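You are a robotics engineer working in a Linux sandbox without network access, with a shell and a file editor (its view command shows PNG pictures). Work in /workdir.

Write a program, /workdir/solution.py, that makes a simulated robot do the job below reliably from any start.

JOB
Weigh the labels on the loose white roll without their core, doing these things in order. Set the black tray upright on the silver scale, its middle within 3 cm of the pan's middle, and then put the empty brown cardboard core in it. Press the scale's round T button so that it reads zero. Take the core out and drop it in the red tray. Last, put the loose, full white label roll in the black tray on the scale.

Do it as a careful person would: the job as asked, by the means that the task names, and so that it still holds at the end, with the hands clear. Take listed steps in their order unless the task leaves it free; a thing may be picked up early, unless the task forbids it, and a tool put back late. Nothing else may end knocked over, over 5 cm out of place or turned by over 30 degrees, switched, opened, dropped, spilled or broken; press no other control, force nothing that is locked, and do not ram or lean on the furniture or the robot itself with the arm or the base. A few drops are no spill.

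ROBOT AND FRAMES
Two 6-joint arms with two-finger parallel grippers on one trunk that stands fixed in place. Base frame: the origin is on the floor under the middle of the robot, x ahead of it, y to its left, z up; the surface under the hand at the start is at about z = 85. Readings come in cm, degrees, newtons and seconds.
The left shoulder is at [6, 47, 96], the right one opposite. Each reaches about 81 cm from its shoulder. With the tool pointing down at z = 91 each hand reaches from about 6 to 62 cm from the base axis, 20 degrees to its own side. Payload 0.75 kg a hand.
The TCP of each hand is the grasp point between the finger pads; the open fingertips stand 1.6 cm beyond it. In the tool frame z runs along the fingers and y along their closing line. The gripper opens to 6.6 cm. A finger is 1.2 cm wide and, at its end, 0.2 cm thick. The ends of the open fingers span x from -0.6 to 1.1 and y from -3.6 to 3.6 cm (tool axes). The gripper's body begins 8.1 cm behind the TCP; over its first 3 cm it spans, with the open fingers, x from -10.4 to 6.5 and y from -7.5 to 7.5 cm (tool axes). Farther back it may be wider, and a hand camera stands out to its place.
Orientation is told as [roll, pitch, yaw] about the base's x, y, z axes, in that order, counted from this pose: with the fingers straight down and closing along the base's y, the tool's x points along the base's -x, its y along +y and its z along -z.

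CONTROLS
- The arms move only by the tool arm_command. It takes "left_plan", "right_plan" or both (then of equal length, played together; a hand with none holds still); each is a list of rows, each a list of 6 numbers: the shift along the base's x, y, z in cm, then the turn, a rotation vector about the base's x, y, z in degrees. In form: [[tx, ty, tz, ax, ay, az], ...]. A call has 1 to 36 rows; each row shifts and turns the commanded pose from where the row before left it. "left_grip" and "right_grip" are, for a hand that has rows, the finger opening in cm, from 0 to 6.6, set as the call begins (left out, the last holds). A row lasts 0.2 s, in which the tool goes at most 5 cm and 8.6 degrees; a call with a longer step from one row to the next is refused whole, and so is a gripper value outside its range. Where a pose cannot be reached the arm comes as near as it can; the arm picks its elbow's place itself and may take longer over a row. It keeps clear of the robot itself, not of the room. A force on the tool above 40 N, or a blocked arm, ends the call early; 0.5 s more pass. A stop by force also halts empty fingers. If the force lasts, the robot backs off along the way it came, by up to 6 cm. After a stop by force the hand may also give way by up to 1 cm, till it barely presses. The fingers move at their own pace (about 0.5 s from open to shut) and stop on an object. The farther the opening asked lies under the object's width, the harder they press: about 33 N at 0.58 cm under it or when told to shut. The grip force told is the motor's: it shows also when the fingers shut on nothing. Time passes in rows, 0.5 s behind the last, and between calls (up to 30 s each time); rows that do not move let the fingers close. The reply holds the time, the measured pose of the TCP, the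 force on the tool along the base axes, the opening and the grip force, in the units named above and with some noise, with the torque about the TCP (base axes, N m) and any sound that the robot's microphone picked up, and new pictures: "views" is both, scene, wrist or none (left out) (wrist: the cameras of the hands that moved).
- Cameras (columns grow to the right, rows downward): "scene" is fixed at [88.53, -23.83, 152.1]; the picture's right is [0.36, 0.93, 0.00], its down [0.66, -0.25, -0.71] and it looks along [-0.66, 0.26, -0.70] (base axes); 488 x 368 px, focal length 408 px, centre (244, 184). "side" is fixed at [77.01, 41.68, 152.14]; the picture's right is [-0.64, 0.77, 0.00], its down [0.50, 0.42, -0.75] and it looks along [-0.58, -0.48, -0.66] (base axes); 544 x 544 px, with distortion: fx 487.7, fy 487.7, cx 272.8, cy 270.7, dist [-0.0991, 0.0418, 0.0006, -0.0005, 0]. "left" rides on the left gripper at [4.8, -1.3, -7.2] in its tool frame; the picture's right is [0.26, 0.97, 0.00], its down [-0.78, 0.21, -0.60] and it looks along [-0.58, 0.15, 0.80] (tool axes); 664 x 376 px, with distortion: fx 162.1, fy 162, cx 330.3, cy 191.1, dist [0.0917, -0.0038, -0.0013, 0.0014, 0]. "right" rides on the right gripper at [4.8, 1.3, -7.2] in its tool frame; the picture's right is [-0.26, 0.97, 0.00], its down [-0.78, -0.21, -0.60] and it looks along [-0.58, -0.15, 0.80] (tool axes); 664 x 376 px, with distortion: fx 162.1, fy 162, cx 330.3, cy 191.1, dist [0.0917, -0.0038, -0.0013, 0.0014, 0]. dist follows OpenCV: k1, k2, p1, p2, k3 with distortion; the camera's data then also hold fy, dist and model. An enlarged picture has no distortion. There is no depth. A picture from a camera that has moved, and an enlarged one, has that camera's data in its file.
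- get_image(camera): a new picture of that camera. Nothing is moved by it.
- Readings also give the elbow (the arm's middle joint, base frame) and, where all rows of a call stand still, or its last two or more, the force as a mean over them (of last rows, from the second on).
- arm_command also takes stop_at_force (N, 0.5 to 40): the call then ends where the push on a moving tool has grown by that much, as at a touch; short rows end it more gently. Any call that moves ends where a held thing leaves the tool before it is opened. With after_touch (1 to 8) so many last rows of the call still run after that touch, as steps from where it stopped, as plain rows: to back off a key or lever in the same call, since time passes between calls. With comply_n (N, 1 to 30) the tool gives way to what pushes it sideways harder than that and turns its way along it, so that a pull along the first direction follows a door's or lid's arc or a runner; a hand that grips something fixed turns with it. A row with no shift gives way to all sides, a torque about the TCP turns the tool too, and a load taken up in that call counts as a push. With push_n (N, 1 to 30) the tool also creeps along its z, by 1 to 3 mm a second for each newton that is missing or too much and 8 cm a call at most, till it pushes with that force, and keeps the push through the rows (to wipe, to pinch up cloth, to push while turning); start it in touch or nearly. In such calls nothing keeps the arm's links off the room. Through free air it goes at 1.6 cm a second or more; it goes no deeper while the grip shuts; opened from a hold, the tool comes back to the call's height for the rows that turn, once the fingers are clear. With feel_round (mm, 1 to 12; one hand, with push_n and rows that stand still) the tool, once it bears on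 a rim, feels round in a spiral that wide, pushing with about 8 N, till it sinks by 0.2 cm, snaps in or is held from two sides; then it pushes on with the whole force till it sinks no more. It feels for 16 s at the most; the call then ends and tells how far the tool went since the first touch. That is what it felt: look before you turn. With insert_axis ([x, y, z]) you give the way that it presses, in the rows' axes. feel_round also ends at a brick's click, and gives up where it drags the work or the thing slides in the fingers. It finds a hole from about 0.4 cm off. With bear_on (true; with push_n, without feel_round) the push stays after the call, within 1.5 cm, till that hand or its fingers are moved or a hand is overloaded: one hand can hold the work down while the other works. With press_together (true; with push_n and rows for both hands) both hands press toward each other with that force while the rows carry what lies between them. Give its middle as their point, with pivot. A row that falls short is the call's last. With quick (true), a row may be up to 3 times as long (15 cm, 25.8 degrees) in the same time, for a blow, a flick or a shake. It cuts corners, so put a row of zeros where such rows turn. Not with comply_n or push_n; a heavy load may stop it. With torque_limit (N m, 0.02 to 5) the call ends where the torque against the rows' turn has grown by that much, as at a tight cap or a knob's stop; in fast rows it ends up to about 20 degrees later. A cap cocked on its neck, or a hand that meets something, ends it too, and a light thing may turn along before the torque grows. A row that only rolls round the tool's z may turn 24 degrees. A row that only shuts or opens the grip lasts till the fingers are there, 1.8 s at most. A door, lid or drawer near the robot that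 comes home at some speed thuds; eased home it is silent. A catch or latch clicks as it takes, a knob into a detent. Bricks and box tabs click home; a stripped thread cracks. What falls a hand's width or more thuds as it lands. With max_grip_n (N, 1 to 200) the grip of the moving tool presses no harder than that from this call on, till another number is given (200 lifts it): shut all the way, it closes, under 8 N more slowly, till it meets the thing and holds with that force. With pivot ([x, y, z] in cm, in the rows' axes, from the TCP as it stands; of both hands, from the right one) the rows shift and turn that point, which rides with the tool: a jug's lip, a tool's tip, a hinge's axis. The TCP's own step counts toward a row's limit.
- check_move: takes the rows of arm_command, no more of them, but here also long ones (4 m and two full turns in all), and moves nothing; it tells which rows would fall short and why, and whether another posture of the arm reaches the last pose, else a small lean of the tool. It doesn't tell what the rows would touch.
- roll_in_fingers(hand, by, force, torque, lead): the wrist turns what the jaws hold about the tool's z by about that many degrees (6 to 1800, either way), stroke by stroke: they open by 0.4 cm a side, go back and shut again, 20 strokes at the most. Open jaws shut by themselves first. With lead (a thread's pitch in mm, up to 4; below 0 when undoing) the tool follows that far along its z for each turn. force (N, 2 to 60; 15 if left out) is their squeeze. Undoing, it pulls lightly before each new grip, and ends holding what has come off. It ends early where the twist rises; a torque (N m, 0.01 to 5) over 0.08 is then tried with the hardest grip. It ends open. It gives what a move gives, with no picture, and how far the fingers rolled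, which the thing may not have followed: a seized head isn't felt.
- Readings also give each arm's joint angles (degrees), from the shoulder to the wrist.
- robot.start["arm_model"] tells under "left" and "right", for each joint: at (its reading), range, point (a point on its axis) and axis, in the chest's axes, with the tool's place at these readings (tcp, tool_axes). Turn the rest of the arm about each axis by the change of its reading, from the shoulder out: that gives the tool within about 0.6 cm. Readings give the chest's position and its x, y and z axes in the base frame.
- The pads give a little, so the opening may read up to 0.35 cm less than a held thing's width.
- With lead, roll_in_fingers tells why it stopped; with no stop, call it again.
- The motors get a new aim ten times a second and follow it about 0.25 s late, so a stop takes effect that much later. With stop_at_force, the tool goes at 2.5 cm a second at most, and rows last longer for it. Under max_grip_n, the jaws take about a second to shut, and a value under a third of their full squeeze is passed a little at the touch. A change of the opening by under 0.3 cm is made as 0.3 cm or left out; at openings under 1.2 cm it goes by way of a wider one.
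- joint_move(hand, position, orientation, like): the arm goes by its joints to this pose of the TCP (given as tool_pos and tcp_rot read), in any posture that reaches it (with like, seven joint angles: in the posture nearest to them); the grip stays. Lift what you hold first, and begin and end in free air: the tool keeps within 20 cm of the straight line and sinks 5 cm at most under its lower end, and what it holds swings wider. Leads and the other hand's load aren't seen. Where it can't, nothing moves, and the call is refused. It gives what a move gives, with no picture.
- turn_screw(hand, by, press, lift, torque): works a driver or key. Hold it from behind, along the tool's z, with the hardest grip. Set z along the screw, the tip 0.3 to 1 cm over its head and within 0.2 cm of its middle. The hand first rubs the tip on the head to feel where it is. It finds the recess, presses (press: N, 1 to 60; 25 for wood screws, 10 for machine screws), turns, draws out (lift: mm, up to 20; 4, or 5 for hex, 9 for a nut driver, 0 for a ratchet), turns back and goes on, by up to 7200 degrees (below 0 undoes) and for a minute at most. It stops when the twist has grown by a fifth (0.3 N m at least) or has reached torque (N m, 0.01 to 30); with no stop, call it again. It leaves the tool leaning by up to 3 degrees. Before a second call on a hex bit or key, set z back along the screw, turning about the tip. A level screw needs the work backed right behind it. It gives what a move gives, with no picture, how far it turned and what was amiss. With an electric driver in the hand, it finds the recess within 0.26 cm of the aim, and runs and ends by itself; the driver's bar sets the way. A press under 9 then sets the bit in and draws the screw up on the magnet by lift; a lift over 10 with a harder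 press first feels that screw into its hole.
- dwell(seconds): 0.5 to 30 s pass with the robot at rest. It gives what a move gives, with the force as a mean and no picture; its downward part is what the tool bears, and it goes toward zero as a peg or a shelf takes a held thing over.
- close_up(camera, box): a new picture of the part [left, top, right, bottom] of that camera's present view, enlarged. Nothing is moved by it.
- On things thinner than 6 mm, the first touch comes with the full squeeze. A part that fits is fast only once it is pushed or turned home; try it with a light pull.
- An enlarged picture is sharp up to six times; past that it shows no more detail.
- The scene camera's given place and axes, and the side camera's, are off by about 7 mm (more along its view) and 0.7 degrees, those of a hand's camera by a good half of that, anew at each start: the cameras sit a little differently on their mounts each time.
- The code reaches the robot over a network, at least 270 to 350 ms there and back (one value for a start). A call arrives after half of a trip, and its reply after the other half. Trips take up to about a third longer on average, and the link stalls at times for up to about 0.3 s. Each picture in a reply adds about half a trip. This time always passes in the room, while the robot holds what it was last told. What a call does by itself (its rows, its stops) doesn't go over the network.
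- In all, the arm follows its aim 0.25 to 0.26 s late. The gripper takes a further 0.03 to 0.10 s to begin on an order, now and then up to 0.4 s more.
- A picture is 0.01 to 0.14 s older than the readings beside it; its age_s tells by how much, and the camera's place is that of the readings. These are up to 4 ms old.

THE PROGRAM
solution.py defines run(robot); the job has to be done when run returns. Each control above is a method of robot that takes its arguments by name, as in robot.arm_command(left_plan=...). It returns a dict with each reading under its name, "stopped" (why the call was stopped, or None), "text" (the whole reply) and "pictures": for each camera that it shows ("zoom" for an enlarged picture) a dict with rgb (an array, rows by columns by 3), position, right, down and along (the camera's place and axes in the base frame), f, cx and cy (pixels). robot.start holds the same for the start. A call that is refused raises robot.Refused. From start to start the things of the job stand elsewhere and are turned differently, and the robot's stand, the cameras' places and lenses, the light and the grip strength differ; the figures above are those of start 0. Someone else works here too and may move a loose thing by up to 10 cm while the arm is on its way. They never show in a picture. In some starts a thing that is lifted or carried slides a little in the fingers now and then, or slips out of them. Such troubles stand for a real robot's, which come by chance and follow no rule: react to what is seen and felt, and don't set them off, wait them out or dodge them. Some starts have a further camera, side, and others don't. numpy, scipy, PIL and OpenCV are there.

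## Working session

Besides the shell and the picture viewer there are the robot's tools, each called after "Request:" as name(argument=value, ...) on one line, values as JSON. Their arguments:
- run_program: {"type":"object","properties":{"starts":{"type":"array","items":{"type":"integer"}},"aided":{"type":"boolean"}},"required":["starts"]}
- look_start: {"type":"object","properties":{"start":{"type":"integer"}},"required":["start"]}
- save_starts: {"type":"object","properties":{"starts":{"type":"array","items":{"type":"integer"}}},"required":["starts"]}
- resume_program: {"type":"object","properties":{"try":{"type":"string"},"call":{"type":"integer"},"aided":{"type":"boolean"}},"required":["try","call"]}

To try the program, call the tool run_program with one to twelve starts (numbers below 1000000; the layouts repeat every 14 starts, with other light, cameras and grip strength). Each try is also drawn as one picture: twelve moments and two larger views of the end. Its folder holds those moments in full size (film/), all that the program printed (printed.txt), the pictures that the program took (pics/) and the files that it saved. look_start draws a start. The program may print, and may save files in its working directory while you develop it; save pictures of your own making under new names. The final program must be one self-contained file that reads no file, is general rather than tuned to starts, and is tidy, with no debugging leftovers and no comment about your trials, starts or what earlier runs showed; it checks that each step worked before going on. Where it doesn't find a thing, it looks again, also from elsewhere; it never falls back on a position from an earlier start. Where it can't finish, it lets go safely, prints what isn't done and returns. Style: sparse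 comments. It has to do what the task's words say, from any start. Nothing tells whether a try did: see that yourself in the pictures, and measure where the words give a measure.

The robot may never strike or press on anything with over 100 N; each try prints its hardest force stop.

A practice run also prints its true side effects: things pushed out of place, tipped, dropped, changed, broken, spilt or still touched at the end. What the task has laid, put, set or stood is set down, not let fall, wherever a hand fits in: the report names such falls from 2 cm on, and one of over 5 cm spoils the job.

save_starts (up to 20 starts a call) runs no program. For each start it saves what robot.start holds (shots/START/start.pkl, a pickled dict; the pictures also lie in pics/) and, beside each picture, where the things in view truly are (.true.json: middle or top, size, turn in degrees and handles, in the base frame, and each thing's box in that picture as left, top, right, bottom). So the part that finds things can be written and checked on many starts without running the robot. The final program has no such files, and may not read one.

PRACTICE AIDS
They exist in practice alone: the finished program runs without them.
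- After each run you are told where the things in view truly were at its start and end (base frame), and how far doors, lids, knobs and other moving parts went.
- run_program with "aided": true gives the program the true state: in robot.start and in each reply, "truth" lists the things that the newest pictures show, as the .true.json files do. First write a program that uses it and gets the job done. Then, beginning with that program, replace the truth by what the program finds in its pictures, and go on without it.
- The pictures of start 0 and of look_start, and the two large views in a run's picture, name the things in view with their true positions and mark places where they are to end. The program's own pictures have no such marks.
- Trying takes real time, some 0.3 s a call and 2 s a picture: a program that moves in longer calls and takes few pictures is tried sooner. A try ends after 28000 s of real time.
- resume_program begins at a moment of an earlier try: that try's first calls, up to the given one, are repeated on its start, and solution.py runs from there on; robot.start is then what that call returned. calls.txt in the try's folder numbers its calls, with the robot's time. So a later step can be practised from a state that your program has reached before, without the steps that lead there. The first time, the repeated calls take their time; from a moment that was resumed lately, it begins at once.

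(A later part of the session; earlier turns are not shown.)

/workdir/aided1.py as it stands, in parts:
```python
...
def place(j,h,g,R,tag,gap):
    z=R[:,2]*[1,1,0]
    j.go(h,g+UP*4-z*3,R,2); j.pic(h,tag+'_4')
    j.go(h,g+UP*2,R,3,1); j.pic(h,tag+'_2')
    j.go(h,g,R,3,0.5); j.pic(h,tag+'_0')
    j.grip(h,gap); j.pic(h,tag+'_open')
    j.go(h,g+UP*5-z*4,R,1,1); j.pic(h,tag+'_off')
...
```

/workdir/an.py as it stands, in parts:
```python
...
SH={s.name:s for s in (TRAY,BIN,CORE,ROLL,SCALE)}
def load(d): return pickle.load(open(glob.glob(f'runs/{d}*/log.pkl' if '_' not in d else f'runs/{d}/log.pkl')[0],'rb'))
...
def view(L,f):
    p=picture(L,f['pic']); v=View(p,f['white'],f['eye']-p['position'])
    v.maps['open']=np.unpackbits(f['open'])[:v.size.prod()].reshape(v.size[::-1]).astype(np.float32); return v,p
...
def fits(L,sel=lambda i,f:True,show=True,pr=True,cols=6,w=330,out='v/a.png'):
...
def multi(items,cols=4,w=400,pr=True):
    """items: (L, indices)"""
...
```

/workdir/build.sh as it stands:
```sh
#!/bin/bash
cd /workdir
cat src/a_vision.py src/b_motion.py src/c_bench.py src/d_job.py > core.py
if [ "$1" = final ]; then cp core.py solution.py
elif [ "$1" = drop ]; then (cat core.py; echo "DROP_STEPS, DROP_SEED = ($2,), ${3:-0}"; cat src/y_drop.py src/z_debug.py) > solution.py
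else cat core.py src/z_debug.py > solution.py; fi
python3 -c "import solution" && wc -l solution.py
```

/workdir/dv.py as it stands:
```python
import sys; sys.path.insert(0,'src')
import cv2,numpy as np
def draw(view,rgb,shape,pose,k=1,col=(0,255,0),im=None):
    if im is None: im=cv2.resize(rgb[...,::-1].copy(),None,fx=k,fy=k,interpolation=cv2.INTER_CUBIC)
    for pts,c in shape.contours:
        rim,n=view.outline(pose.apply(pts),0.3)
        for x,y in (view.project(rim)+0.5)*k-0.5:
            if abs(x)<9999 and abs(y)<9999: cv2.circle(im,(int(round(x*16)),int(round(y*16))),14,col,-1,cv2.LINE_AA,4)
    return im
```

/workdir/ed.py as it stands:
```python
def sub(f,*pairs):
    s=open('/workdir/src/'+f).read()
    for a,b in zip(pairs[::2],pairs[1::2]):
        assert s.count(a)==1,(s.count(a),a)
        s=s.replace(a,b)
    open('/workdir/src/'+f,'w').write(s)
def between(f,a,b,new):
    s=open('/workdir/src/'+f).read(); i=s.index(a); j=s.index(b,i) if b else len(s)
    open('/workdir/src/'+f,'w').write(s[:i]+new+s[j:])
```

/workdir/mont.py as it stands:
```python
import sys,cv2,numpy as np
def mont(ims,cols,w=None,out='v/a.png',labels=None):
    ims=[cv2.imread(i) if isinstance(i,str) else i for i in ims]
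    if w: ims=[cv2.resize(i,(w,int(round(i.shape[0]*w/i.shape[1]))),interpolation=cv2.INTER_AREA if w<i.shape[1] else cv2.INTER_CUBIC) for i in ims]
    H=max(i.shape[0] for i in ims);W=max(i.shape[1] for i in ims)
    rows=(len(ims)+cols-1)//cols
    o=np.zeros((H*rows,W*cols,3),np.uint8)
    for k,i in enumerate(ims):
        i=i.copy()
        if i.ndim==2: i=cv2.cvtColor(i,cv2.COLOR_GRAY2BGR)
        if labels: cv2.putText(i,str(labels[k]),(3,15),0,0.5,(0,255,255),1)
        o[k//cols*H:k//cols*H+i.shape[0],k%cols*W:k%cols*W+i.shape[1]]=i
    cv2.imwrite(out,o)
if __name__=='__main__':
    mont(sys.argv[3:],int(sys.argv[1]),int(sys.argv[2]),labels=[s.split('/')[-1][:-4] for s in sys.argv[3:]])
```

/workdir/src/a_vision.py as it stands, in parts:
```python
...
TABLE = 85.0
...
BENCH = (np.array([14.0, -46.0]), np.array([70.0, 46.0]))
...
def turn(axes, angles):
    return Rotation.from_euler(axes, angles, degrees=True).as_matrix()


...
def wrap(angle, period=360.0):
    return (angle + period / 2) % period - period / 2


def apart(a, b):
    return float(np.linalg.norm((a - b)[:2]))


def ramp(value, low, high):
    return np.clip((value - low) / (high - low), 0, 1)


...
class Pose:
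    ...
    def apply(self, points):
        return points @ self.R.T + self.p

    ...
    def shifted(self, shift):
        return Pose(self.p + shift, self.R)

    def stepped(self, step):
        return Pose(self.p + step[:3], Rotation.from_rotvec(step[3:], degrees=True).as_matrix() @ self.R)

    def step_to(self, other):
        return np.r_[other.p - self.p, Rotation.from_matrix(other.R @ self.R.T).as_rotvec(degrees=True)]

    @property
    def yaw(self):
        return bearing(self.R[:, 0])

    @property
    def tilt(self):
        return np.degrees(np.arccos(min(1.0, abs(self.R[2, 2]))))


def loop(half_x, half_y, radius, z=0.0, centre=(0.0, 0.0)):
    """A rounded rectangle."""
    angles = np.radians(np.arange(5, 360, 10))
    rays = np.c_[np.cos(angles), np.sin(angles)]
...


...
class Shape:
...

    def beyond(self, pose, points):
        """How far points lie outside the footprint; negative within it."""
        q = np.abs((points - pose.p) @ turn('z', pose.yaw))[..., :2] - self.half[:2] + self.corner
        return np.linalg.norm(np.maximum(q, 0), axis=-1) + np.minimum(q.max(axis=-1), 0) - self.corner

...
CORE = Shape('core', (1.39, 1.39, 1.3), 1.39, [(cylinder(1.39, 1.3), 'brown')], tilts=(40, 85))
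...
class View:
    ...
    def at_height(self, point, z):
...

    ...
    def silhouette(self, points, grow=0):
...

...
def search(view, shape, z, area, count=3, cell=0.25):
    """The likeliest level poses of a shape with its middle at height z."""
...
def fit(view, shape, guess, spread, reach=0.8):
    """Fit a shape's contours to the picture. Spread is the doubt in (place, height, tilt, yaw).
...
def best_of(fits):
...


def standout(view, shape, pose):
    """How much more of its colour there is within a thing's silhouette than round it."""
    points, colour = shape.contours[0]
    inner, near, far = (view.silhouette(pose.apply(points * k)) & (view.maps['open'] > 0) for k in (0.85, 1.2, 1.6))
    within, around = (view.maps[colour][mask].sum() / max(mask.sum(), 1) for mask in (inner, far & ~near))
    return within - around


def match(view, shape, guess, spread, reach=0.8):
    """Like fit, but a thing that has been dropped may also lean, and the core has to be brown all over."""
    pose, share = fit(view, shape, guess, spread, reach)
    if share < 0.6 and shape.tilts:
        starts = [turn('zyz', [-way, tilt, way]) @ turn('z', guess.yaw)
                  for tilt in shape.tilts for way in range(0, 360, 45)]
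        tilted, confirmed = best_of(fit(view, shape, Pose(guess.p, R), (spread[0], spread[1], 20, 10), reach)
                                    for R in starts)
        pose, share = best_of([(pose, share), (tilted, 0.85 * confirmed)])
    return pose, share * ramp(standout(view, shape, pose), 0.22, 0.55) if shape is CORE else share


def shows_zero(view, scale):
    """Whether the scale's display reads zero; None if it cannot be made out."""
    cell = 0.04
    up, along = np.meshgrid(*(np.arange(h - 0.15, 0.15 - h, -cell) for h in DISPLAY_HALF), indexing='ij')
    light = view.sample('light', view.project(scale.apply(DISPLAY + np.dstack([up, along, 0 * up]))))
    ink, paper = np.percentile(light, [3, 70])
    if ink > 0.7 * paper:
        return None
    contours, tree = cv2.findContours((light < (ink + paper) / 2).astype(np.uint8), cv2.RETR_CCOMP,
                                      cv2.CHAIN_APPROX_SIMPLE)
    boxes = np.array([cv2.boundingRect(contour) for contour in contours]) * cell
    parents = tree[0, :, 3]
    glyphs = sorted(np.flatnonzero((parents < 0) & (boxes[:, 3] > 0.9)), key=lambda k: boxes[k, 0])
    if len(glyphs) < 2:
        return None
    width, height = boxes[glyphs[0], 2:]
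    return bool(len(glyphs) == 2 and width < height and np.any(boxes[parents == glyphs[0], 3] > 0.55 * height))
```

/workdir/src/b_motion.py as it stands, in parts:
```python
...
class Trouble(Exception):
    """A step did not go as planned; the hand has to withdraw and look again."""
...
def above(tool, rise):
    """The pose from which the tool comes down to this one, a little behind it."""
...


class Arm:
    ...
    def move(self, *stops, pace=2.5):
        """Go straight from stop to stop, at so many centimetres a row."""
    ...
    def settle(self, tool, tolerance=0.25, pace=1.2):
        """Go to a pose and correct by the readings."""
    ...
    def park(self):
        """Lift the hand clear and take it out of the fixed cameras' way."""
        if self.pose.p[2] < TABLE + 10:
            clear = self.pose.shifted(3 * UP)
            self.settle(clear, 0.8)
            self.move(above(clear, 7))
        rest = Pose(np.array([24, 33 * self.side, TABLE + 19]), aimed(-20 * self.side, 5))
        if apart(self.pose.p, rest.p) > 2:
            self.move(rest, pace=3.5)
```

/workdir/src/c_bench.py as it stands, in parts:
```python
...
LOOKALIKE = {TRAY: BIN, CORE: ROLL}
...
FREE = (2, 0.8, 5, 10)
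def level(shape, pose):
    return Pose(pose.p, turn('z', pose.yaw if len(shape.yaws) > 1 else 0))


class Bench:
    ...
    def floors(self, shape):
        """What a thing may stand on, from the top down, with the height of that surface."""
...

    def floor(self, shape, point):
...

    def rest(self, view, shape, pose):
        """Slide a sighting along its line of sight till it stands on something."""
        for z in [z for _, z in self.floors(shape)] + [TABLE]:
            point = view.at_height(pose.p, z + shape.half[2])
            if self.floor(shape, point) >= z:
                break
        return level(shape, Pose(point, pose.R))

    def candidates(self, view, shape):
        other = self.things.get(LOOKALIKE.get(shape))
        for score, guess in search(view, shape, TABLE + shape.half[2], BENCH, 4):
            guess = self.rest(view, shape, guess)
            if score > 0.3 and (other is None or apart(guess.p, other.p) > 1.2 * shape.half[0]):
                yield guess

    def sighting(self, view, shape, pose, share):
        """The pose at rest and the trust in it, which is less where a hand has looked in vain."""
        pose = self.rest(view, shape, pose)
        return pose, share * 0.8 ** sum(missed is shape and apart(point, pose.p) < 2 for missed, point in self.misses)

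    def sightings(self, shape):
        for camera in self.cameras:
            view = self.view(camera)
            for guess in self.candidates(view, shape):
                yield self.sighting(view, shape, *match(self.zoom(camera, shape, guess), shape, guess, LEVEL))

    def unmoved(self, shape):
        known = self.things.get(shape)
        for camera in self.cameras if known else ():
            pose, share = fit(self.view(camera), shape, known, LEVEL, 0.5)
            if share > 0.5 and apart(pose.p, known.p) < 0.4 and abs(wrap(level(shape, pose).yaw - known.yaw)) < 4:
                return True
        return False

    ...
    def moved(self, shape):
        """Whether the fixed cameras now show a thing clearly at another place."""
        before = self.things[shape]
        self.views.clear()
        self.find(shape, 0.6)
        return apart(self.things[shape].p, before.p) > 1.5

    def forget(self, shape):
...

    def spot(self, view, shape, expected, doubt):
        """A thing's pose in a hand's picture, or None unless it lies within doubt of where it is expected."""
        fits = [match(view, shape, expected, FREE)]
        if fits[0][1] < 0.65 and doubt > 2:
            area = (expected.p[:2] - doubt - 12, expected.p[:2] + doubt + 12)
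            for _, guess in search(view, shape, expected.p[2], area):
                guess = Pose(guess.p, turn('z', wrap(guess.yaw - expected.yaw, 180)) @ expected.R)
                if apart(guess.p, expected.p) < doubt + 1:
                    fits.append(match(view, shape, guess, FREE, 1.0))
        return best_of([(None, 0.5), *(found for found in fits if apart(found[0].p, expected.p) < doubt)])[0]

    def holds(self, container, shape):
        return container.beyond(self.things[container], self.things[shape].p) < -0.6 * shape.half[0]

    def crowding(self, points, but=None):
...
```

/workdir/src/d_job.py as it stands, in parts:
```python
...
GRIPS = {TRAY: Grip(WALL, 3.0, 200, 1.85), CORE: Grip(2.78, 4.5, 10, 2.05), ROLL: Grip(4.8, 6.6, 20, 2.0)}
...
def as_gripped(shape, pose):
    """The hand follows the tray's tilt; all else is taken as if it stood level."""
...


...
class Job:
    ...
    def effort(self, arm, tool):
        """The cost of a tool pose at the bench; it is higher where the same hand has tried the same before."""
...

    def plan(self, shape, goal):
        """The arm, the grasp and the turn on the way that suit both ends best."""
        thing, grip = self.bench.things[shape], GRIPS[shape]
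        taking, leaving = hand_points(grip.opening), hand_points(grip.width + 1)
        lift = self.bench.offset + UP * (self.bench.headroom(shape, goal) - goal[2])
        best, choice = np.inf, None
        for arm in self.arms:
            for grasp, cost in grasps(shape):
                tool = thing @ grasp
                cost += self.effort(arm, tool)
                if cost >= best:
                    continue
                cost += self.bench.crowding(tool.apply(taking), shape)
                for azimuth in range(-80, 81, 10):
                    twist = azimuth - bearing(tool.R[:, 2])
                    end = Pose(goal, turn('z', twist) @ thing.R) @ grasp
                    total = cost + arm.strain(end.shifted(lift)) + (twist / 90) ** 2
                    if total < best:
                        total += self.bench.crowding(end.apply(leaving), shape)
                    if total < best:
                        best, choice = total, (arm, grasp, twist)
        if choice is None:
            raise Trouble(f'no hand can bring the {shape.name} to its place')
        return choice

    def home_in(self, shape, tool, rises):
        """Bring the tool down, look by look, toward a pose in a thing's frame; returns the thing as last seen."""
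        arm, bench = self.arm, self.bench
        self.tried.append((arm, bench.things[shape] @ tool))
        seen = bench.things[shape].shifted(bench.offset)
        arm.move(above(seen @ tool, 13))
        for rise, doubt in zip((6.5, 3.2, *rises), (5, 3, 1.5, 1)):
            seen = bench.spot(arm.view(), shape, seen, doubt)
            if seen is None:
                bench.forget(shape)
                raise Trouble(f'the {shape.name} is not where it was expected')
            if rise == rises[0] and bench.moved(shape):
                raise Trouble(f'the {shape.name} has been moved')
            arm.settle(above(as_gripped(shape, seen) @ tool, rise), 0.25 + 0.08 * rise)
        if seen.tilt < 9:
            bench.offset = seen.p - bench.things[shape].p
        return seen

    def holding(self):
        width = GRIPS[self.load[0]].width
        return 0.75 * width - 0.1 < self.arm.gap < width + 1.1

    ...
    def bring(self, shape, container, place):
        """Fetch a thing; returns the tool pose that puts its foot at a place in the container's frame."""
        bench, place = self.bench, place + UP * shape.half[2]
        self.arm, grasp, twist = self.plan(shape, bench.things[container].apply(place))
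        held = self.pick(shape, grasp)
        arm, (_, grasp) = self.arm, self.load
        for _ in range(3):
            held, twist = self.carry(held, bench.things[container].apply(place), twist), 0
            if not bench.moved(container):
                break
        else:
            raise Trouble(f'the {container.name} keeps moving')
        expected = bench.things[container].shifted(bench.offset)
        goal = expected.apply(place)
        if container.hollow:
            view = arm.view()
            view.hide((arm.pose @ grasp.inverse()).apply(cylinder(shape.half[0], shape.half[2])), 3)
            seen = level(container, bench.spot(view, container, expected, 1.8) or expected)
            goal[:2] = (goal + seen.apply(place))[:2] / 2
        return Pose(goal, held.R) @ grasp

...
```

View /workdir/v/a.png

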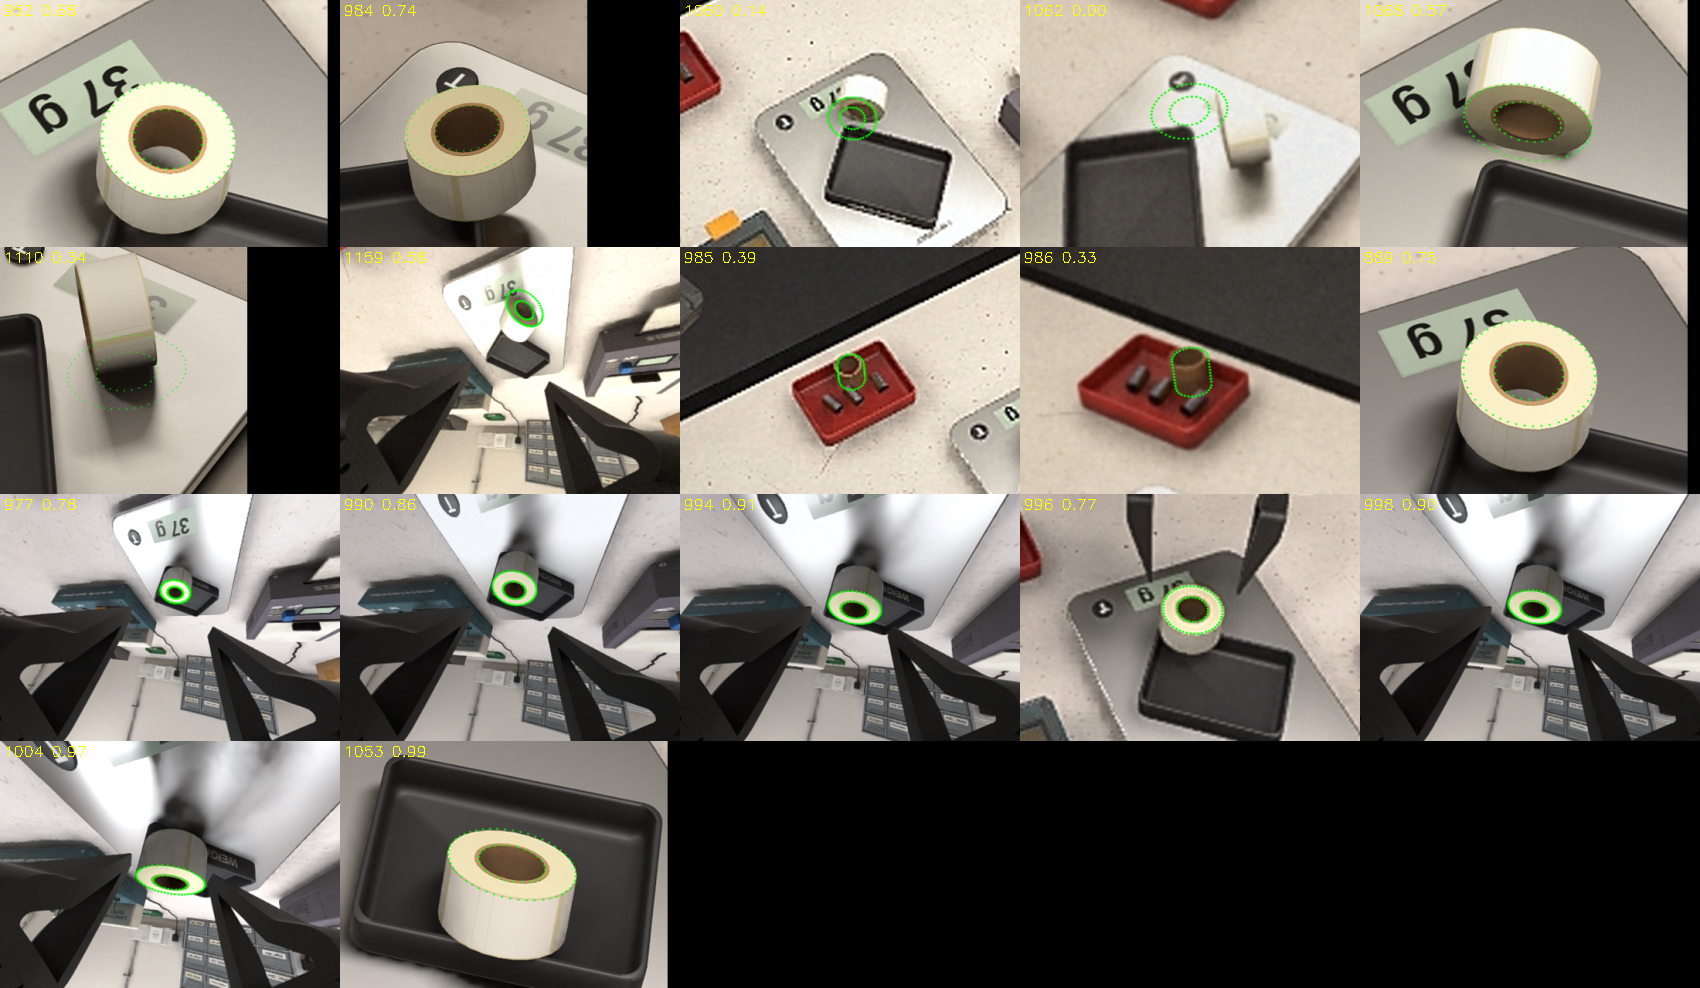

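```bash
cd /workdir && python3 - <<'EOF'
from ed import *
sub('a_vision.py','''    def beyond(self, pose, points):''','''    @property
    def body(self):
        return np.vstack([loop(*self.half[:2], self.corner, side * self.half[2]) for side in (-1, 1)])

    def beyond(self, pose, points):''')
between('a_vision.py','def standout(','def shows_zero(','''def standout(view, shape, pose):
    """How much more of its colour there is within a thing's silhouette than round it."""
    inner, near, far = (view.silhouette(pose.apply(shape.body * k)) & (view.maps['open'] > 0) for k in (0.85, 1.2, 1.6))
    colour = view.maps[shape.contours[0][1]]
    # The roll's hole is brown like the core, but it has cream labels round it.
    around = np.maximum(colour, view.maps['cream']) if shape is CORE else colour
    return colour[inner].sum() / max(inner.sum(), 1) - around[far & ~near].sum() / max((far & ~near).sum(), 1)


def match(view, shape, guess, spread, reach=0.8):
    """Like fit, but a thing may also lean, and one of a single colour has to stand out by it."""
    pose, share = fit(view, shape, guess, spread, reach)
    if share < 0.6 and shape.tilts:
        starts = [Pose(guess.p, turn('zyz', [guess.yaw - way, tilt, way]))
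                  for tilt in shape.tilts for way in range(0, 360, 45)]
        tilted, confirmed = best_of(fit(view, shape, start, (*spread[:2], 20, 10), reach) for start in starts)
        pose, share = best_of([(pose, share), (tilted, 0.85 * confirmed)])
    return pose, share * ramp(standout(view, shape, pose), 0.22, 0.55) if len(shape.contours) == 1 else share


''')
between('b_motion.py','''        if self.pose.p[2] < TABLE + 10:''','''        rest = Pose(''','''        if self.pose.p[2] < TABLE + 12:
            self.move(above(self.pose, 3), pace=1.0)
            self.move(above(self.pose, 8))
''')
between('c_bench.py','    def rest(','    def sighting(','''    def rest(self, view, shape, pose):
        """Slide a sighting along its line of sight till it stands on something. It can lean only across an edge."""
        body = shape.body @ pose.R.T
        foot = body[body[:, 2] < body[:, 2].min() + 1e-6].mean(axis=0)
        for z in [z for _, z in self.floors(shape)] + [TABLE]:
            point = view.at_height(pose.p, z - foot[2])
            if self.floor(shape, point + foot) >= z:
                break
        on_edge = len({self.floor(shape, point + 1.1 * corner) for corner in body}) > 1
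        if 0 < pose.tilt < (5 if on_edge else 70):
            return self.rest(view, shape, level(shape, pose))
        return Pose(point, pose.R)

    def candidates(self, view, shape):
        other = self.things.get(LOOKALIKE.get(shape))
        for score, guess in search(view, shape, TABLE + shape.half[2], BENCH, 4):
            guess = self.rest(view, shape, guess)
            if score > 0.3 and (other is None or apart(guess.p, other.p) > 2.5):
                yield guess

''')
sub('c_bench.py','''    return Pose(pose.p, turn('z', pose.yaw if len(shape.yaws) > 1 else 0))''','''    return Pose(pose.p, turn('z', pose.yaw if len(shape.yaws) > 1 else 0))''',
'''            for guess in self.candidates(view, shape):
                yield self.sighting(''','''            for guess in sorted(self.candidates(view, shape), key=lambda new: known and apart(new.p, known.p) > 2):
                yield self.sighting(''',
'''    def sightings(self, shape):
''','''    def sightings(self, shape):
        known = self.things.get(shape, False)
''',
'''                guess = Pose(guess.p, turn('z', wrap(guess.yaw - expected.yaw, 180)) @ expected.R)
                if apart(guess.p, expected.p) < doubt + 1:
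                    fits.append(match(view, shape, guess, FREE, 1.0))
''','''                if apart(guess.p, expected.p) < doubt + 1:
                    fits.append(match(view, shape, Pose(guess.p, expected.R), FREE, 1.0))
''',
'''        return container.beyond(self.things[container], self.things[shape].p) < -0.6 * shape.half[0]
''','''        thing = self.things[shape]
        inside = container.beyond(self.things[container], thing.p) < 0.5 - shape.half[0]
        return inside and (shape is CORE or thing.tilt < 10)
''',
'''abs(wrap(level(shape, pose).yaw - known.yaw)) < 4''','''abs(known.step_to(pose)[5]) < 4''')
sub('d_job.py','''        thing, grip = self.bench.things[shape], GRIPS[shape]
''','''        thing, grip = self.bench.things[shape], GRIPS[shape]
''','''                tool = thing @ grasp
                cost += self.effort(arm, tool)
''','''                tool = as_gripped(shape, thing) @ grasp
                askew = np.sin(2 * np.arcsin(0.999 * tool.R[:, 1] @ thing.R[:, 2]))
                cost += self.effort(arm, tool) + 2 * askew ** 2
''','''turn('z', twist) @ thing.R) @ grasp''','''turn('z', twist) @ level(shape, thing).R) @ grasp''')
between('d_job.py','''        self.tried.append(''','''    def holding(''','''        known = bench.things[shape]
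        self.tried.append((arm, as_gripped(shape, known) @ tool))
        seen = known.shifted(bench.offset)
        arm.move(above(as_gripped(shape, seen) @ tool, 13))
        for rise, doubt in zip((6.5, 3.2, *rises), (5, 3, 1.5, 1)):
            seen = bench.spot(arm.view(), shape, Pose(seen.p, known.R) if shape is CORE else seen, doubt)
            if seen is None:
                bench.forget(shape)
                raise Trouble(f'the {shape.name} is not where it was expected')
            if rise == rises[0] and bench.moved(shape):
                raise Trouble(f'the {shape.name} has been moved')
            arm.settle(above(as_gripped(shape, seen) @ tool, rise), 0.25 + 0.08 * rise)
        offset = seen.p - bench.things[shape].p
        # Only a thing that stands level on the expected surface tells how hand and camera differ.
        if known.tilt == 0 and offset[2] < bench.offset[2] + 1.4:
            bench.offset = offset
        return seen

''')
EOF
./build.sh && cat > t11.py <<'EOF'
from an import *
import glob,collections,sys
R=collections.defaultdict(list)
for d in sorted(glob.glob('runs/01[01]*')):
    L=load(d[5:]); seen=set()
    for i,f in enumerate(L):
        if f['kind']=='fit' and f['shape'] in('core','black tray','red tray') and f['share']>0.5 and f['T'] and 'match' in f['tag']:
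            p=Pose(*f['pose']); e=np.linalg.norm(p.p-np.array(f['T']['centre'])); key=(f['pic'],f['shape'],e<3.5)
            if key in seen: continue
            seen.add(key); v,_=view(L,f)
            R[f['shape'],f['pic'][1]=='zoom',e<3.5].append((round(float(standout(v,SH[f['shape']],p)),2),d[5:],i))
for k in sorted(R):
    r=sorted(R[k]); print(k,len(r),np.percentile([x[0] for x in r],[0,10,50,90,100]),r[:3] if k[2] else r[-3:])
EOF
python3 t11.py
```

```text
1012 solution.py
('black tray', False, np.False_) 9 [0.8  1.16 1.59 1.95 2.01] [(1.68, '011_start14', 301), (1.93, '011_start10', 296), (2.01, '011_start13', 64)]
('black tray', False, np.True_) 95 [1.06 1.56 2.18 2.54 2.79] [(1.06, '010_start6', 120), (1.15, '011_start14', 236), (1.22, '011_start14', 290)]
('black tray', True, np.False_) 23 [0.13 0.58 1.21 1.6  2.17] [(1.6, '011_start14', 187), (1.83, '011_start10', 77), (2.17, '011_start13', 134)]
('black tray', True, np.True_) 48 [1.53 1.76 2.33 2.6  2.68] [(1.53, '011_start14', 1046), (1.6, '010_start6', 85), (1.64, '010_start7', 20)]
('core', False, np.False_) 4 [-0.75 -0.58 -0.01  0.58  0.76] [(-0.18, '011_start11', 1029), (0.16, '011_start11', 1015), (0.76, '011_start11', 644)]
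('core', False, np.True_) 133 [0.76 0.91 0.97 0.99 1.  ] [(0.76, '010_start8', 270), (0.76, '010_start8', 329), (0.79, '010_start3', 214)]
('core', True, np.False_) 3 [0.01 0.05 0.21 0.32 0.35] [(0.01, '011_start14', 1100), (0.21, '011_start14', 932), (0.35, '011_start11', 989)]
('core', True, np.True_) 81 [0.35 0.77 0.89 0.99 1.  ] [(0.35, '011_start10', 885), (0.46, '011_start11', 581), (0.49, '010_start2', 38)]
('red tray', False, np.True_) 9 [0.75 0.77 0.81 0.89 0.95] [(0.75, '010_start8', 341), (0.77, '010_start5', 323), (0.79, '010_start7', 259)]
('red tray', True, np.True_) 2 [0.76 0.76 0.77 0.78 0.78] [(0.76, '010_start6', 234), (0.78, '011_start11', 901)]
```

```bash
cd /workdir && python3 - <<'EOF'
from an import *
A=load('011_start11');B=load('010_start2');C=load('011_start10')
it=[(C,[885]),(A,[581,989,644]),(B,[38])]
multi(it,cols=5,w=340)
for L,ix in it:
    for i in ix:
        v,_=view(L,L[i]); p=Pose(*L[i]['pose'])
        inner, near, far = (v.silhouette(p.apply(CORE.body * k)) for k in (0.85, 1.2, 1.6))
        print(i,[round(float(v.maps[c][m].mean()),2) for c in('brown','cream') for m in(inner,far&~near)])
EOF
```

```text
885 t310 discard/pick/H/moved/match/best_of zoom core 0.51 [ 0.02 -0.07  0.  ] tilt 35
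581 t226 pick/H/moved/match zoom core 0.71 [ 0.03  1.52 -1.85] tilt 0
989 t426 S/match/best_of zoom core 0.80 [17.95 15.19  1.4 ] tilt 28
644 t243 pick/H/spot/match/best_of right core 0.51 [ 1.83 -0.03 -3.  ] tilt 51
38 t7 S/match zoom core 0.89 [ 1.58 -1.02 -0.  ] tilt 0
885 [0.41, 0.04, 0.1, 0.02]
581 [0.46, 0.0, 0.03, -0.05]
989 [0.75, 0.0, 0.12, 0.4]
644 [0.98, 0.21, 0.06, -0.09]
38 [0.73, 0.01, 0.19, 0.23]
```

View /workdir/v/a.png

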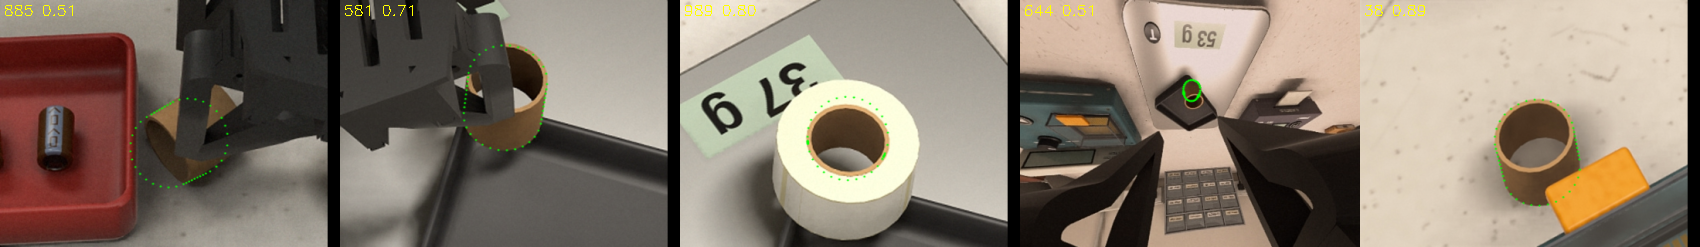

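```bash
cd /workdir && python3 - <<'EOF'
from ed import *
sub('c_bench.py','''        """Whether the fixed cameras now show a thing clearly at another place."""''','''        """How far from its last place the fixed cameras now clearly show a thing."""''',
'''before.p) > 1.5
''','''before.p)
''')
sub('d_job.py','''bench.moved(shape):''','''bench.moved(shape) > 3:''','''if not bench.moved(container):''','''if bench.moved(container) < 1.5:''')
EOF
./build.sh drop 0,1,3,4
```

```text
1035 solution.py
```

Request:
run_program(starts=[10,11,13,14], aided=true)

```text
start 10: the program ran to its end; ended at 50 s after 36 calls; force stops 0; side effects: none; picture: runs/012_start10/film.png
truly, at the start (base frame, cm): weighing tray middle [33.6, 24.7, 86.1], turned 45.0 degrees; parts scale pan top [49.8, 5.0, 86.8], turned -90.0 degrees; empty label core middle [37.7, -12.0, 86.3], turned 8.0 degrees; parts scale tare button middle [39.4, -0.5, 86.9], slid to -0.0 (shut 0.0, open 0.2); reject tray middle [29.0, -9.0, 86.1], turned -90.0 degrees; spare label roll middle [31.5, 5.8, 86.3], turned 122.0 degrees; 1000 microfarad 16 volt radial capacitor middle [29.0, -6.4, 86.0], turned 0.0 degrees; 1000 microfarad 16 volt radial capacitor middle [29.0, -9.0, 86.0], turned 8.0 degrees; 1000 microfarad 16 volt radial capacitor middle [29.0, -11.6, 86.0], turned 16.0 degrees; tester cover middle [51.4, -12.8, 92.0], turned to -0.0 degrees (shut 0.0, open 100.0); parts scale middle [48.0, 5.0, 85.9], turned -90.0 degrees; tester start key middle [50.8, -21.5, 90.2], slid to -0.0 (shut 0.0, open 0.2); tester switch middle [50.5, -26.3, 90.8], slid to 0.0 (shut 0.0, open 1.4); printer switch middle [53.3, 21.7, 91.3], slid to 0.0 (shut 0.0, open 1.4); tester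 dial middle [56.8, -22.5, 90.9], turned to 0.0 degrees (shut 0.0, open 120.0); capacitor tester middle [56.0, -19.0, 90.0], turned -90.0 degrees
truly, at the end (base frame, cm): weighing tray middle [36.4, 5.3, 88.5], turned 43.0 degrees; parts scale pan top [49.8, 5.0, 86.8], turned -90.0 degrees; empty label core middle [37.7, -12.0, 86.3], turned 8.0 degrees; parts scale tare button middle [39.4, -0.5, 86.9], slid to -0.0 (shut 0.0, open 0.2); reject tray middle [29.0, -9.0, 86.1], turned -90.0 degrees; spare label roll middle [31.5, 5.8, 86.3], turned 122.0 degrees; 1000 microfarad 16 volt radial capacitor middle [29.0, -11.6, 86.0], turned 16.0 degrees; 1000 microfarad 16 volt radial capacitor middle [29.0, -9.0, 86.0], turned 8.0 degrees; tester switch middle [50.5, -26.3, 90.8], slid to 0.0 (shut 0.0, open 1.4); print key middle [53.1, 28.5, 90.7], slid to -0.0 (shut 0.0, open 0.2); tester start key middle [50.8, -21.5, 90.2], slid to -0.0 (shut 0.0, open 0.2); 1000 microfarad 16 volt radial capacitor middle [29.0, -6.4, 86.0], turned 0.0 degrees; printer switch middle [53.3, 21.7, 91.3], slid to 0.0 (shut 0.0, open 1.4); tester cover middle [51.4, -12.8, 92.0], turned to -0.0 degrees (shut 0.0, open 100.0); tester dial middle [56.8, -22.5, 90.9], turned to 0.0 degrees (shut 0.0, open 120.0); label printer middle [56.1, 25.0, 87.7], turned -90.0 degrees
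truly, parts that move: parts scale tare button slides from 0 (shut) to 2 (open) mm: -0 at the start, -0 to -0 on the way, -0 at the end; tester cover turns from 0 (shut) to 100 (open) degrees: -0 at the start, -0 to -0 on the way, -0 at the end; tester start key slides from 0 (shut) to 2 (open) mm: -0 at the start, -0 to -0 on the way, -0 at the end; tester switch slides from 0 (shut) to 14 (open) mm: 0 at the start, 0 to 0 on the way, 0 at the end; printer switch slides from 0 (shut) to 14 (open) mm: 0 at the start, 0 to 0 on the way, 0 at the end; tester dial turns from 0 (shut) to 120 (open) degrees: 0 at the start, 0 to 0 on the way, 0 at the end; print key slides from 0 (shut) to 2 (open) mm: -0 at the start, -0 to -0 on the way, -0 at the end; printer lid turns from 0 (shut) to 100 (open) degrees: -0 at the start, -0 to -0 on the way, -0 at the end
Next: set the black tray on the scale
  plan black tray left az -46 lean 21 twist -4 wall [-5.38 -0.01] off [0. 0. 0.] t 7.0
  FORCED DROP black tray scale 1.4 t 42.8
Trouble: forced drop
rest(view, shape, guess)
  File "solution.py", line 570, in rest
    return self.rest(view, shape, level(shape, pose))
           ~~~~~~~~~^^^^^^^^^^^^^^^^^^^^^^^^^^^^^^^^^
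  File "solution.py", line 570, in rest
    return self.rest(view, shape, level(shape, pose))
           ~~~~~~~~~^^^^^^^^^^^^^^^^^^^^^^^^^^^^^^^^^
  File "solution.py", line 570, in rest
    return self.rest(view, shape, level(shape, pose))
           ~~~~~~~~~^^^^^^^^^^^^^^^^^^^^^^^^^^^^^^^^^
  [Previous line repeated 982 more times]
  File "solution.py", line 562, in rest
    body = shape.body @ pose.R.T
           ^^^^^^^^^^
  File "solution.py", line 112, in body
    return np.vstack([loop(*self.half[:2], self.corner, side * self.half[2]) for side in (-1, 1)])
                      ~~~~^^^^^^^^^^^^^^^^^^^^^^^^^^^^^^^^^^^^^^^^^^^^^^^^^^
  File "solution.py", line 80, in loop
    rays = np.c_[np.cos(angles), np.sin(angles)]
           ~~~~~^^^^^^^^^^^^^^^^^^^^^^^^^^^^^^^^
    item_ndim = np.ndim(item)
RecursionError: maximum recursion depth exceeded

cpu 5 clock 49 calls 36

start 11: the program ran to its end; ended at 12 s after 10 calls; force stops 0; side effects: none; picture: runs/012_start11/film.png
truly, at the start (base frame, cm): weighing tray middle [36.9, 28.1, 86.1], turned 74.0 degrees; parts scale pan top [49.8, 0.0, 86.8], turned -90.0 degrees; empty label core middle [29.7, -22.7, 86.3], turned 80.0 degrees; parts scale tare button middle [39.4, -5.5, 86.9], slid to -0.0 (shut 0.0, open 0.2); reject tray middle [29.0, -14.0, 86.1], turned -90.0 degrees; spare label roll middle [26.5, 9.3, 86.3], turned 119.0 degrees; 1000 microfarad 16 volt radial capacitor middle [29.0, -14.0, 86.0], turned 8.0 degrees; 1000 microfarad 16 volt radial capacitor middle [29.0, -16.6, 86.0], turned 16.0 degrees; 1000 microfarad 16 volt radial capacitor middle [29.0, -11.4, 86.0], turned 0.0 degrees; tester cover middle [51.4, -17.8, 92.0], turned to -0.0 degrees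 (shut 0.0, open 100.0); tester start key middle [50.8, -26.5, 90.2], slid to -0.0 (shut 0.0, open 0.2); tester switch middle [50.5, -31.3, 90.8], slid to 0.0 (shut 0.0, open 1.4); parts scale middle [48.0, 0.0, 85.9], turned -90.0 degrees; tester dial middle [56.8, -27.5, 90.9], turned to 0.0 degrees (shut 0.0, open 120.0); capacitor tester middle [56.0, -24.0, 90.0], turned -90.0 degrees; printer switch middle [53.3, 16.7, 91.3], slid to 0.0 (shut 0.0, open 1.4)
truly, at the end (base frame, cm): weighing tray middle [36.9, 28.1, 86.1], turned 74.0 degrees; parts scale pan top [49.8, 0.0, 86.8], turned -90.0 degrees; empty label core middle [29.7, -22.7, 86.3], turned 80.0 degrees; parts scale tare button middle [39.4, -5.5, 86.9], slid to -0.0 (shut 0.0, open 0.2); reject tray middle [29.0, -14.0, 86.1], turned -90.0 degrees; spare label roll middle [26.5, 9.3, 86.3], turned 119.0 degrees; 1000 microfarad 16 volt radial capacitor middle [29.0, -16.6, 86.0], turned 16.0 degrees; 1000 microfarad 16 volt radial capacitor middle [29.0, -14.0, 86.0], turned 8.0 degrees; 1000 microfarad 16 volt radial capacitor middle [29.0, -11.4, 86.0], turned 0.0 degrees; tester switch middle [50.5, -31.3, 90.8], slid to 0.0 (shut 0.0, open 1.4); tester start key middle [50.8, -26.5, 90.2], slid to -0.0 (shut 0.0, open 0.2); print key middle [53.1, 23.5, 90.7], slid to -0.0 (shut 0.0, open 0.2); tester cover middle [51.4, -17.8, 92.0], turned to -0.0 degrees (shut 0.0, open 100.0); printer switch middle [53.3, 16.7, 91.3], slid to 0.0 (shut 0.0, open 1.4); tester dial middle [56.8, -27.5, 90.9], turned to 0.0 degrees (shut 0.0, open 120.0); capacitor tester middle [56.0, -24.0, 90.0], turned -90.0 degrees
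truly, parts that move: parts scale tare button slides from 0 (shut) to 2 (open) mm: -0 at the start, -0 to -0 on the way, -0 at the end; tester cover turns from 0 (shut) to 100 (open) degrees: -0 at the start, -0 to -0 on the way, -0 at the end; tester start key slides from 0 (shut) to 2 (open) mm: -0 at the start, -0 to -0 on the way, -0 at the end; tester switch slides from 0 (shut) to 14 (open) mm: 0 at the start, 0 to 0 on the way, 0 at the end; tester dial turns from 0 (shut) to 120 (open) degrees: 0 at the start, 0 to 0 on the way, 0 at the end; printer switch slides from 0 (shut) to 14 (open) mm: 0 at the start, 0 to 0 on the way, 0 at the end; print key slides from 0 (shut) to 2 (open) mm: -0 at the start, -0 to -0 on the way, -0 at the end
lf.floor(shape, point + foot) >= z:
       ~~~~~~~~~~^^^^^^^^^^^^^^^^^^^^^
  File "solution.py", line 558, in floor
    return next((z for base, z in self.floors(shape) if base.beyond(self.things[base], point) < 0), TABLE)
  File "solution.py", line 558, in <genexpr>
    return next((z for base, z in self.floors(shape) if base.beyond(self.things[base], point) < 0), TABLE)
                                                        ~~~~~~~~~~~^^^^^^^^^^^^^^^^^^^^^^^^^^
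  File "solution.py", line 116, in beyond
    q = np.abs((points - pose.p) @ turn('z', pose.yaw))[..., :2] - self.half[:2] + self.corner
                                   ~~~~^^^^^^^^^^^^^^^
  File "solution.py", line 22, in turn
    return Rotation.from_euler(axes, angles, degrees=True).as_matrix()
           ~~~~~~~~~~~~~~~~~~~^^^^^^^^^^^^^^^^^^^^^^^^^^^^
  File "scipy/spatial/transform/_rotation.pyx", line 1416, in scipy.spatial.transform._rotation.Rotation.from_euler
    return _compile(pattern, flags).match(string)
           ~~~~~~~~^^^^^^^^^^^^^^^^
RecursionError: maximum recursion depth exceeded

cpu 6 clock 7 calls 10

start 13: the program ran to its end; ended at 329 s after 209 calls; force stops 0; side effects: none; picture: runs/012_start13/film.png
truly, at the start (base frame, cm): weighing tray middle [40.7, 30.8, 86.1], turned -137.0 degrees; parts scale pan top [54.8, 5.0, 86.8], turned -90.0 degrees; empty label core middle [47.0, -22.5, 86.3], turned 136.0 degrees; parts scale tare button middle [44.4, -0.5, 86.9], slid to -0.0 (shut 0.0, open 0.2); reject tray middle [34.0, -9.0, 86.1], turned -90.0 degrees; spare label roll middle [39.5, 18.0, 86.3], turned -173.0 degrees; 1000 microfarad 16 volt radial capacitor middle [34.0, -6.4, 86.0], turned 0.0 degrees; 1000 microfarad 16 volt radial capacitor middle [34.0, -9.0, 86.0], turned 8.0 degrees; 1000 microfarad 16 volt radial capacitor middle [34.0, -11.6, 86.0], turned 16.0 degrees; tester cover middle [56.4, -12.8, 92.0], turned to -0.0 degrees (shut 0.0, open 100.0); parts scale middle [53.0, 5.0, 85.9], turned -90.0 degrees; tester start key middle [55.8, -21.5, 90.2], slid to -0.0 (shut 0.0, open 0.2); tester switch middle [55.5, -26.3, 90.8], slid to 0.0 (shut 0.0, open 1.4); printer switch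 middle [58.3, 21.7, 91.3], slid to 0.0 (shut 0.0, open 1.4); print key middle [58.1, 28.5, 90.7], slid to -0.0 (shut 0.0, open 0.2); tester dial middle [61.8, -22.5, 90.9], turned to 0.0 degrees (shut 0.0, open 120.0)
truly, at the end (base frame, cm): weighing tray middle [37.2, -10.4, 88.3], turned -151.0 degrees; parts scale pan top [54.8, 5.0, 86.8], turned -90.0 degrees; empty label core middle [36.4, -13.6, 88.9], turned -151.0 degrees; parts scale tare button middle [44.4, -0.5, 86.9], slid to -0.0 (shut 0.0, open 0.2); reject tray middle [34.1, -9.0, 86.1], turned -90.0 degrees; spare label roll middle [39.5, 18.0, 86.3], turned -173.0 degrees; 1000 microfarad 16 volt radial capacitor middle [34.0, -6.4, 86.1], turned 0.0 degrees; tester cover middle [56.4, -12.8, 92.0], turned to -0.0 degrees (shut 0.0, open 100.0); parts scale middle [53.0, 5.0, 85.9], turned -90.0 degrees; tester start key middle [55.8, -21.5, 90.2], slid to -0.0 (shut 0.0, open 0.2); tester switch middle [55.5, -26.3, 90.8], slid to 0.0 (shut 0.0, open 1.4); capacitor tester middle [61.0, -19.0, 90.0], turned -90.0 degrees; tester dial middle [61.8, -22.5, 90.9], turned to 0.0 degrees (shut 0.0, open 120.0); print key middle [58.1, 28.5, 90.7], slid to -0.0 (shut 0.0, open 0.2); printer switch middle [58.3, 21.7, 91.3], slid to 0.0 (shut 0.0, open 1.4); label printer middle [61.1, 25.0, 87.7], turned -90.0 degrees
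truly, parts that move: parts scale tare button slides from 0 (shut) to 2 (open) mm: -0 at the start, -0 to 2 on the way, -0 at the end; tester cover turns from 0 (shut) to 100 (open) degrees: -0 at the start, -0 to -0 on the way, -0 at the end; tester start key slides from 0 (shut) to 2 (open) mm: -0 at the start, -0 to -0 on the way, -0 at the end; tester switch slides from 0 (shut) to 14 (open) mm: 0 at the start, 0 to 0 on the way, 0 at the end; printer switch slides from 0 (shut) to 14 (open) mm: 0 at the start, 0 to 0 on the way, 0 at the end; print key slides from 0 (shut) to 2 (open) mm: -0 at the start, -0 to -0 on the way, -0 at the end; tester dial turns from 0 (shut) to 120 (open) degrees: 0 at the start, 0 to 0 on the way, 0 at the end; printer lid turns from 0 (shut) to 100 (open) degrees: -0 at the start, -0 to -0 on the way, -0 at the end
Next: set the black tray on the scale
  plan black tray left az -47 lean 28 twist -3 wall [-5.38  0.07] off [0. 0. 0.] t 7.2
  FORCED DROP black tray scale 1.2 t 46.9
Trouble: forced drop
Next: set the black tray on the scale
  plan black tray left az -35 lean 36 twist 5 wall [-5.38  0.07] off [-1.14 -0.17  0.32] t 53.1
Next: put the core in the black tray
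  plan core right az 60 lean 48 twist -10 wall [-0.14 -0.25] off [-1.14 -0.17  0.32] t 101.8
  FORCED DROP core scale -0.1 t 134.9
Trouble: forced drop
Next: put the core in the black tray
  plan core left az -172 lean 65 twist -30 wall [0.01 0.  ] off [-2.23  1.46 -0.74] t 141.5
Next: zero the scale
Next: drop the core in the red tray
  plan core left az -45 lean 28 twist -5 wall [-0.05  0.05] off [-1.07  0.3  -0.08] t 220.6
  FORCED DROP core black tray -0.7 t 256.1
Trouble: forced drop
Next: drop the core in the red tray
  plan core right az 100 lean 83 twist -15 wall [-0.16 -0.16] off [-1.03 -0.65 -0.06] t 262.5
rest(view, shape, guess)
  File "solution.py", line 570, in rest
    return self.rest(view, shape, level(shape, pose))
           ~~~~~~~~~^^^^^^^^^^^^^^^^^^^^^^^^^^^^^^^^^
  File "solution.py", line 570, in rest
    return self.rest(view, shape, level(shape, pose))
           ~~~~~~~~~^^^^^^^^^^^^^^^^^^^^^^^^^^^^^^^^^
  File "solution.py", line 570, in rest
    return self.rest(view, shape, level(shape, pose))
           ~~~~~~~~~^^^^^^^^^^^^^^^^^^^^^^^^^^^^^^^^^
  [Previous line repeated 983 more times]
  File "solution.py", line 562, in rest
    body = shape.body @ pose.R.T
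           ^^^^^^^^^^
  File "solution.py", line 112, in body
    return np.vstack([loop(*self.half[:2], self.corner, side * self.half[2]) for side in (-1, 1)])
                      ~~~~^^^^^^^^^^^^^^^^^^^^^^^^^^^^^^^^^^^^^^^^^^^^^^^^^^
  File "solution.py", line 80, in loop
    rays = np.c_[np.cos(angles), np.sin(angles)]
           ~~~~~^^^^^^^^^^^^^^^^^^^^^^^^^^^^^^^^
    item_ndim = np.ndim(item)
RecursionError: maximum recursion depth exceeded

cpu 22 clock 329 calls 209

start 14: the program ran to its end; ended at 10 s after 9 calls; force stops 0; side effects: none; picture: runs/012_start14/film.png
truly, at the start (base frame, cm): weighing tray middle [38.4, 23.0, 86.1], turned -135.0 degrees; parts scale pan top [54.8, 0.0, 86.8], turned -90.0 degrees; empty label core middle [42.1, -27.3, 86.3], turned 161.0 degrees; parts scale tare button middle [44.4, -5.5, 86.9], slid to -0.0 (shut 0.0, open 0.2); reject tray middle [34.0, -14.0, 86.1], turned -90.0 degrees; spare label roll middle [30.7, 1.0, 86.3], turned -9.0 degrees; 1000 microfarad 16 volt radial capacitor middle [34.0, -16.6, 86.0], turned 16.0 degrees; 1000 microfarad 16 volt radial capacitor middle [34.0, -14.0, 86.0], turned 8.0 degrees; 1000 microfarad 16 volt radial capacitor middle [34.0, -11.4, 86.0], turned 0.0 degrees; tester cover middle [56.4, -17.8, 92.0], turned to -0.0 degrees (shut 0.0, open 100.0); tester start key middle [55.8, -26.5, 90.2], slid to -0.0 (shut 0.0, open 0.2); tester switch middle [55.5, -31.3, 90.8], slid to 0.0 (shut 0.0, open 1.4); parts scale middle [53.0, 0.0, 85.9], turned -90.0 degrees; printer switch middle [58.3, 16.7, 91.3], slid to 0.0 (shut 0.0, open 1.4); tester dial middle [61.8, -27.5, 90.9], turned to 0.0 degrees (shut 0.0, open 120.0); capacitor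 tester middle [61.0, -24.0, 90.0], turned -90.0 degrees
truly, at the end (base frame, cm): weighing tray middle [38.4, 23.0, 86.1], turned -135.0 degrees; parts scale pan top [54.8, 0.0, 86.8], turned -90.0 degrees; empty label core middle [42.1, -27.3, 86.3], turned 161.0 degrees; parts scale tare button middle [44.4, -5.5, 86.9], slid to -0.0 (shut 0.0, open 0.2); reject tray middle [34.0, -14.0, 86.1], turned -90.0 degrees; spare label roll middle [30.7, 1.0, 86.3], turned -9.0 degrees; 1000 microfarad 16 volt radial capacitor middle [34.0, -16.6, 86.0], turned 16.0 degrees; 1000 microfarad 16 volt radial capacitor middle [34.0, -14.0, 86.0], turned 8.0 degrees; 1000 microfarad 16 volt radial capacitor middle [34.0, -11.4, 86.0], turned 0.0 degrees; tester switch middle [55.5, -31.3, 90.8], slid to 0.0 (shut 0.0, open 1.4); tester start key middle [55.8, -26.5, 90.2], slid to -0.0 (shut 0.0, open 0.2); tester cover middle [56.4, -17.8, 92.0], turned to -0.0 degrees (shut 0.0, open 100.0); print key middle [58.1, 23.5, 90.7], slid to -0.0 (shut 0.0, open 0.2); tester dial middle [61.8, -27.5, 90.9], turned to 0.0 degrees (shut 0.0, open 120.0); printer switch middle [58.3, 16.7, 91.3], slid to 0.0 (shut 0.0, open 1.4); capacitor tester middle [61.0, -24.0, 90.0], turned -90.0 degrees
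truly, parts that move: parts scale tare button slides from 0 (shut) to 2 (open) mm: -0 at the start, -0 to -0 on the way, -0 at the end; tester cover turns from 0 (shut) to 100 (open) degrees: -0 at the start, -0 to -0 on the way, -0 at the end; tester start key slides from 0 (shut) to 2 (open) mm: -0 at the start, -0 to -0 on the way, -0 at the end; tester switch slides from 0 (shut) to 14 (open) mm: 0 at the start, 0 to 0 on the way, 0 at the end; printer switch slides from 0 (shut) to 14 (open) mm: 0 at the start, 0 to 0 on the way, 0 at the end; tester dial turns from 0 (shut) to 120 (open) degrees: 0 at the start, 0 to 0 on the way, 0 at the end; print key slides from 0 (shut) to 2 (open) mm: -0 at the start, -0 to -0 on the way, -0 at the end
rest(view, shape, guess)
  File "solution.py", line 570, in rest
    return self.rest(view, shape, level(shape, pose))
           ~~~~~~~~~^^^^^^^^^^^^^^^^^^^^^^^^^^^^^^^^^
  File "solution.py", line 570, in rest
    return self.rest(view, shape, level(shape, pose))
           ~~~~~~~~~^^^^^^^^^^^^^^^^^^^^^^^^^^^^^^^^^
  File "solution.py", line 570, in rest
    return self.rest(view, shape, level(shape, pose))
           ~~~~~~~~~^^^^^^^^^^^^^^^^^^^^^^^^^^^^^^^^^
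  [Previous line repeated 982 more times]
  File "solution.py", line 562, in rest
    body = shape.body @ pose.R.T
           ^^^^^^^^^^
  File "solution.py", line 112, in body
    return np.vstack([loop(*self.half[:2], self.corner, side * self.half[2]) for side in (-1, 1)])
                      ~~~~^^^^^^^^^^^^^^^^^^^^^^^^^^^^^^^^^^^^^^^^^^^^^^^^^^
  File "solution.py", line 80, in loop
    rays = np.c_[np.cos(angles), np.sin(angles)]
           ~~~~~^^^^^^^^^^^^^^^^^^^^^^^^^^^^^^^^
    item_ndim = np.ndim(item)
RecursionError: maximum recursion depth exceeded

cpu 3 clock 7 calls 9
```

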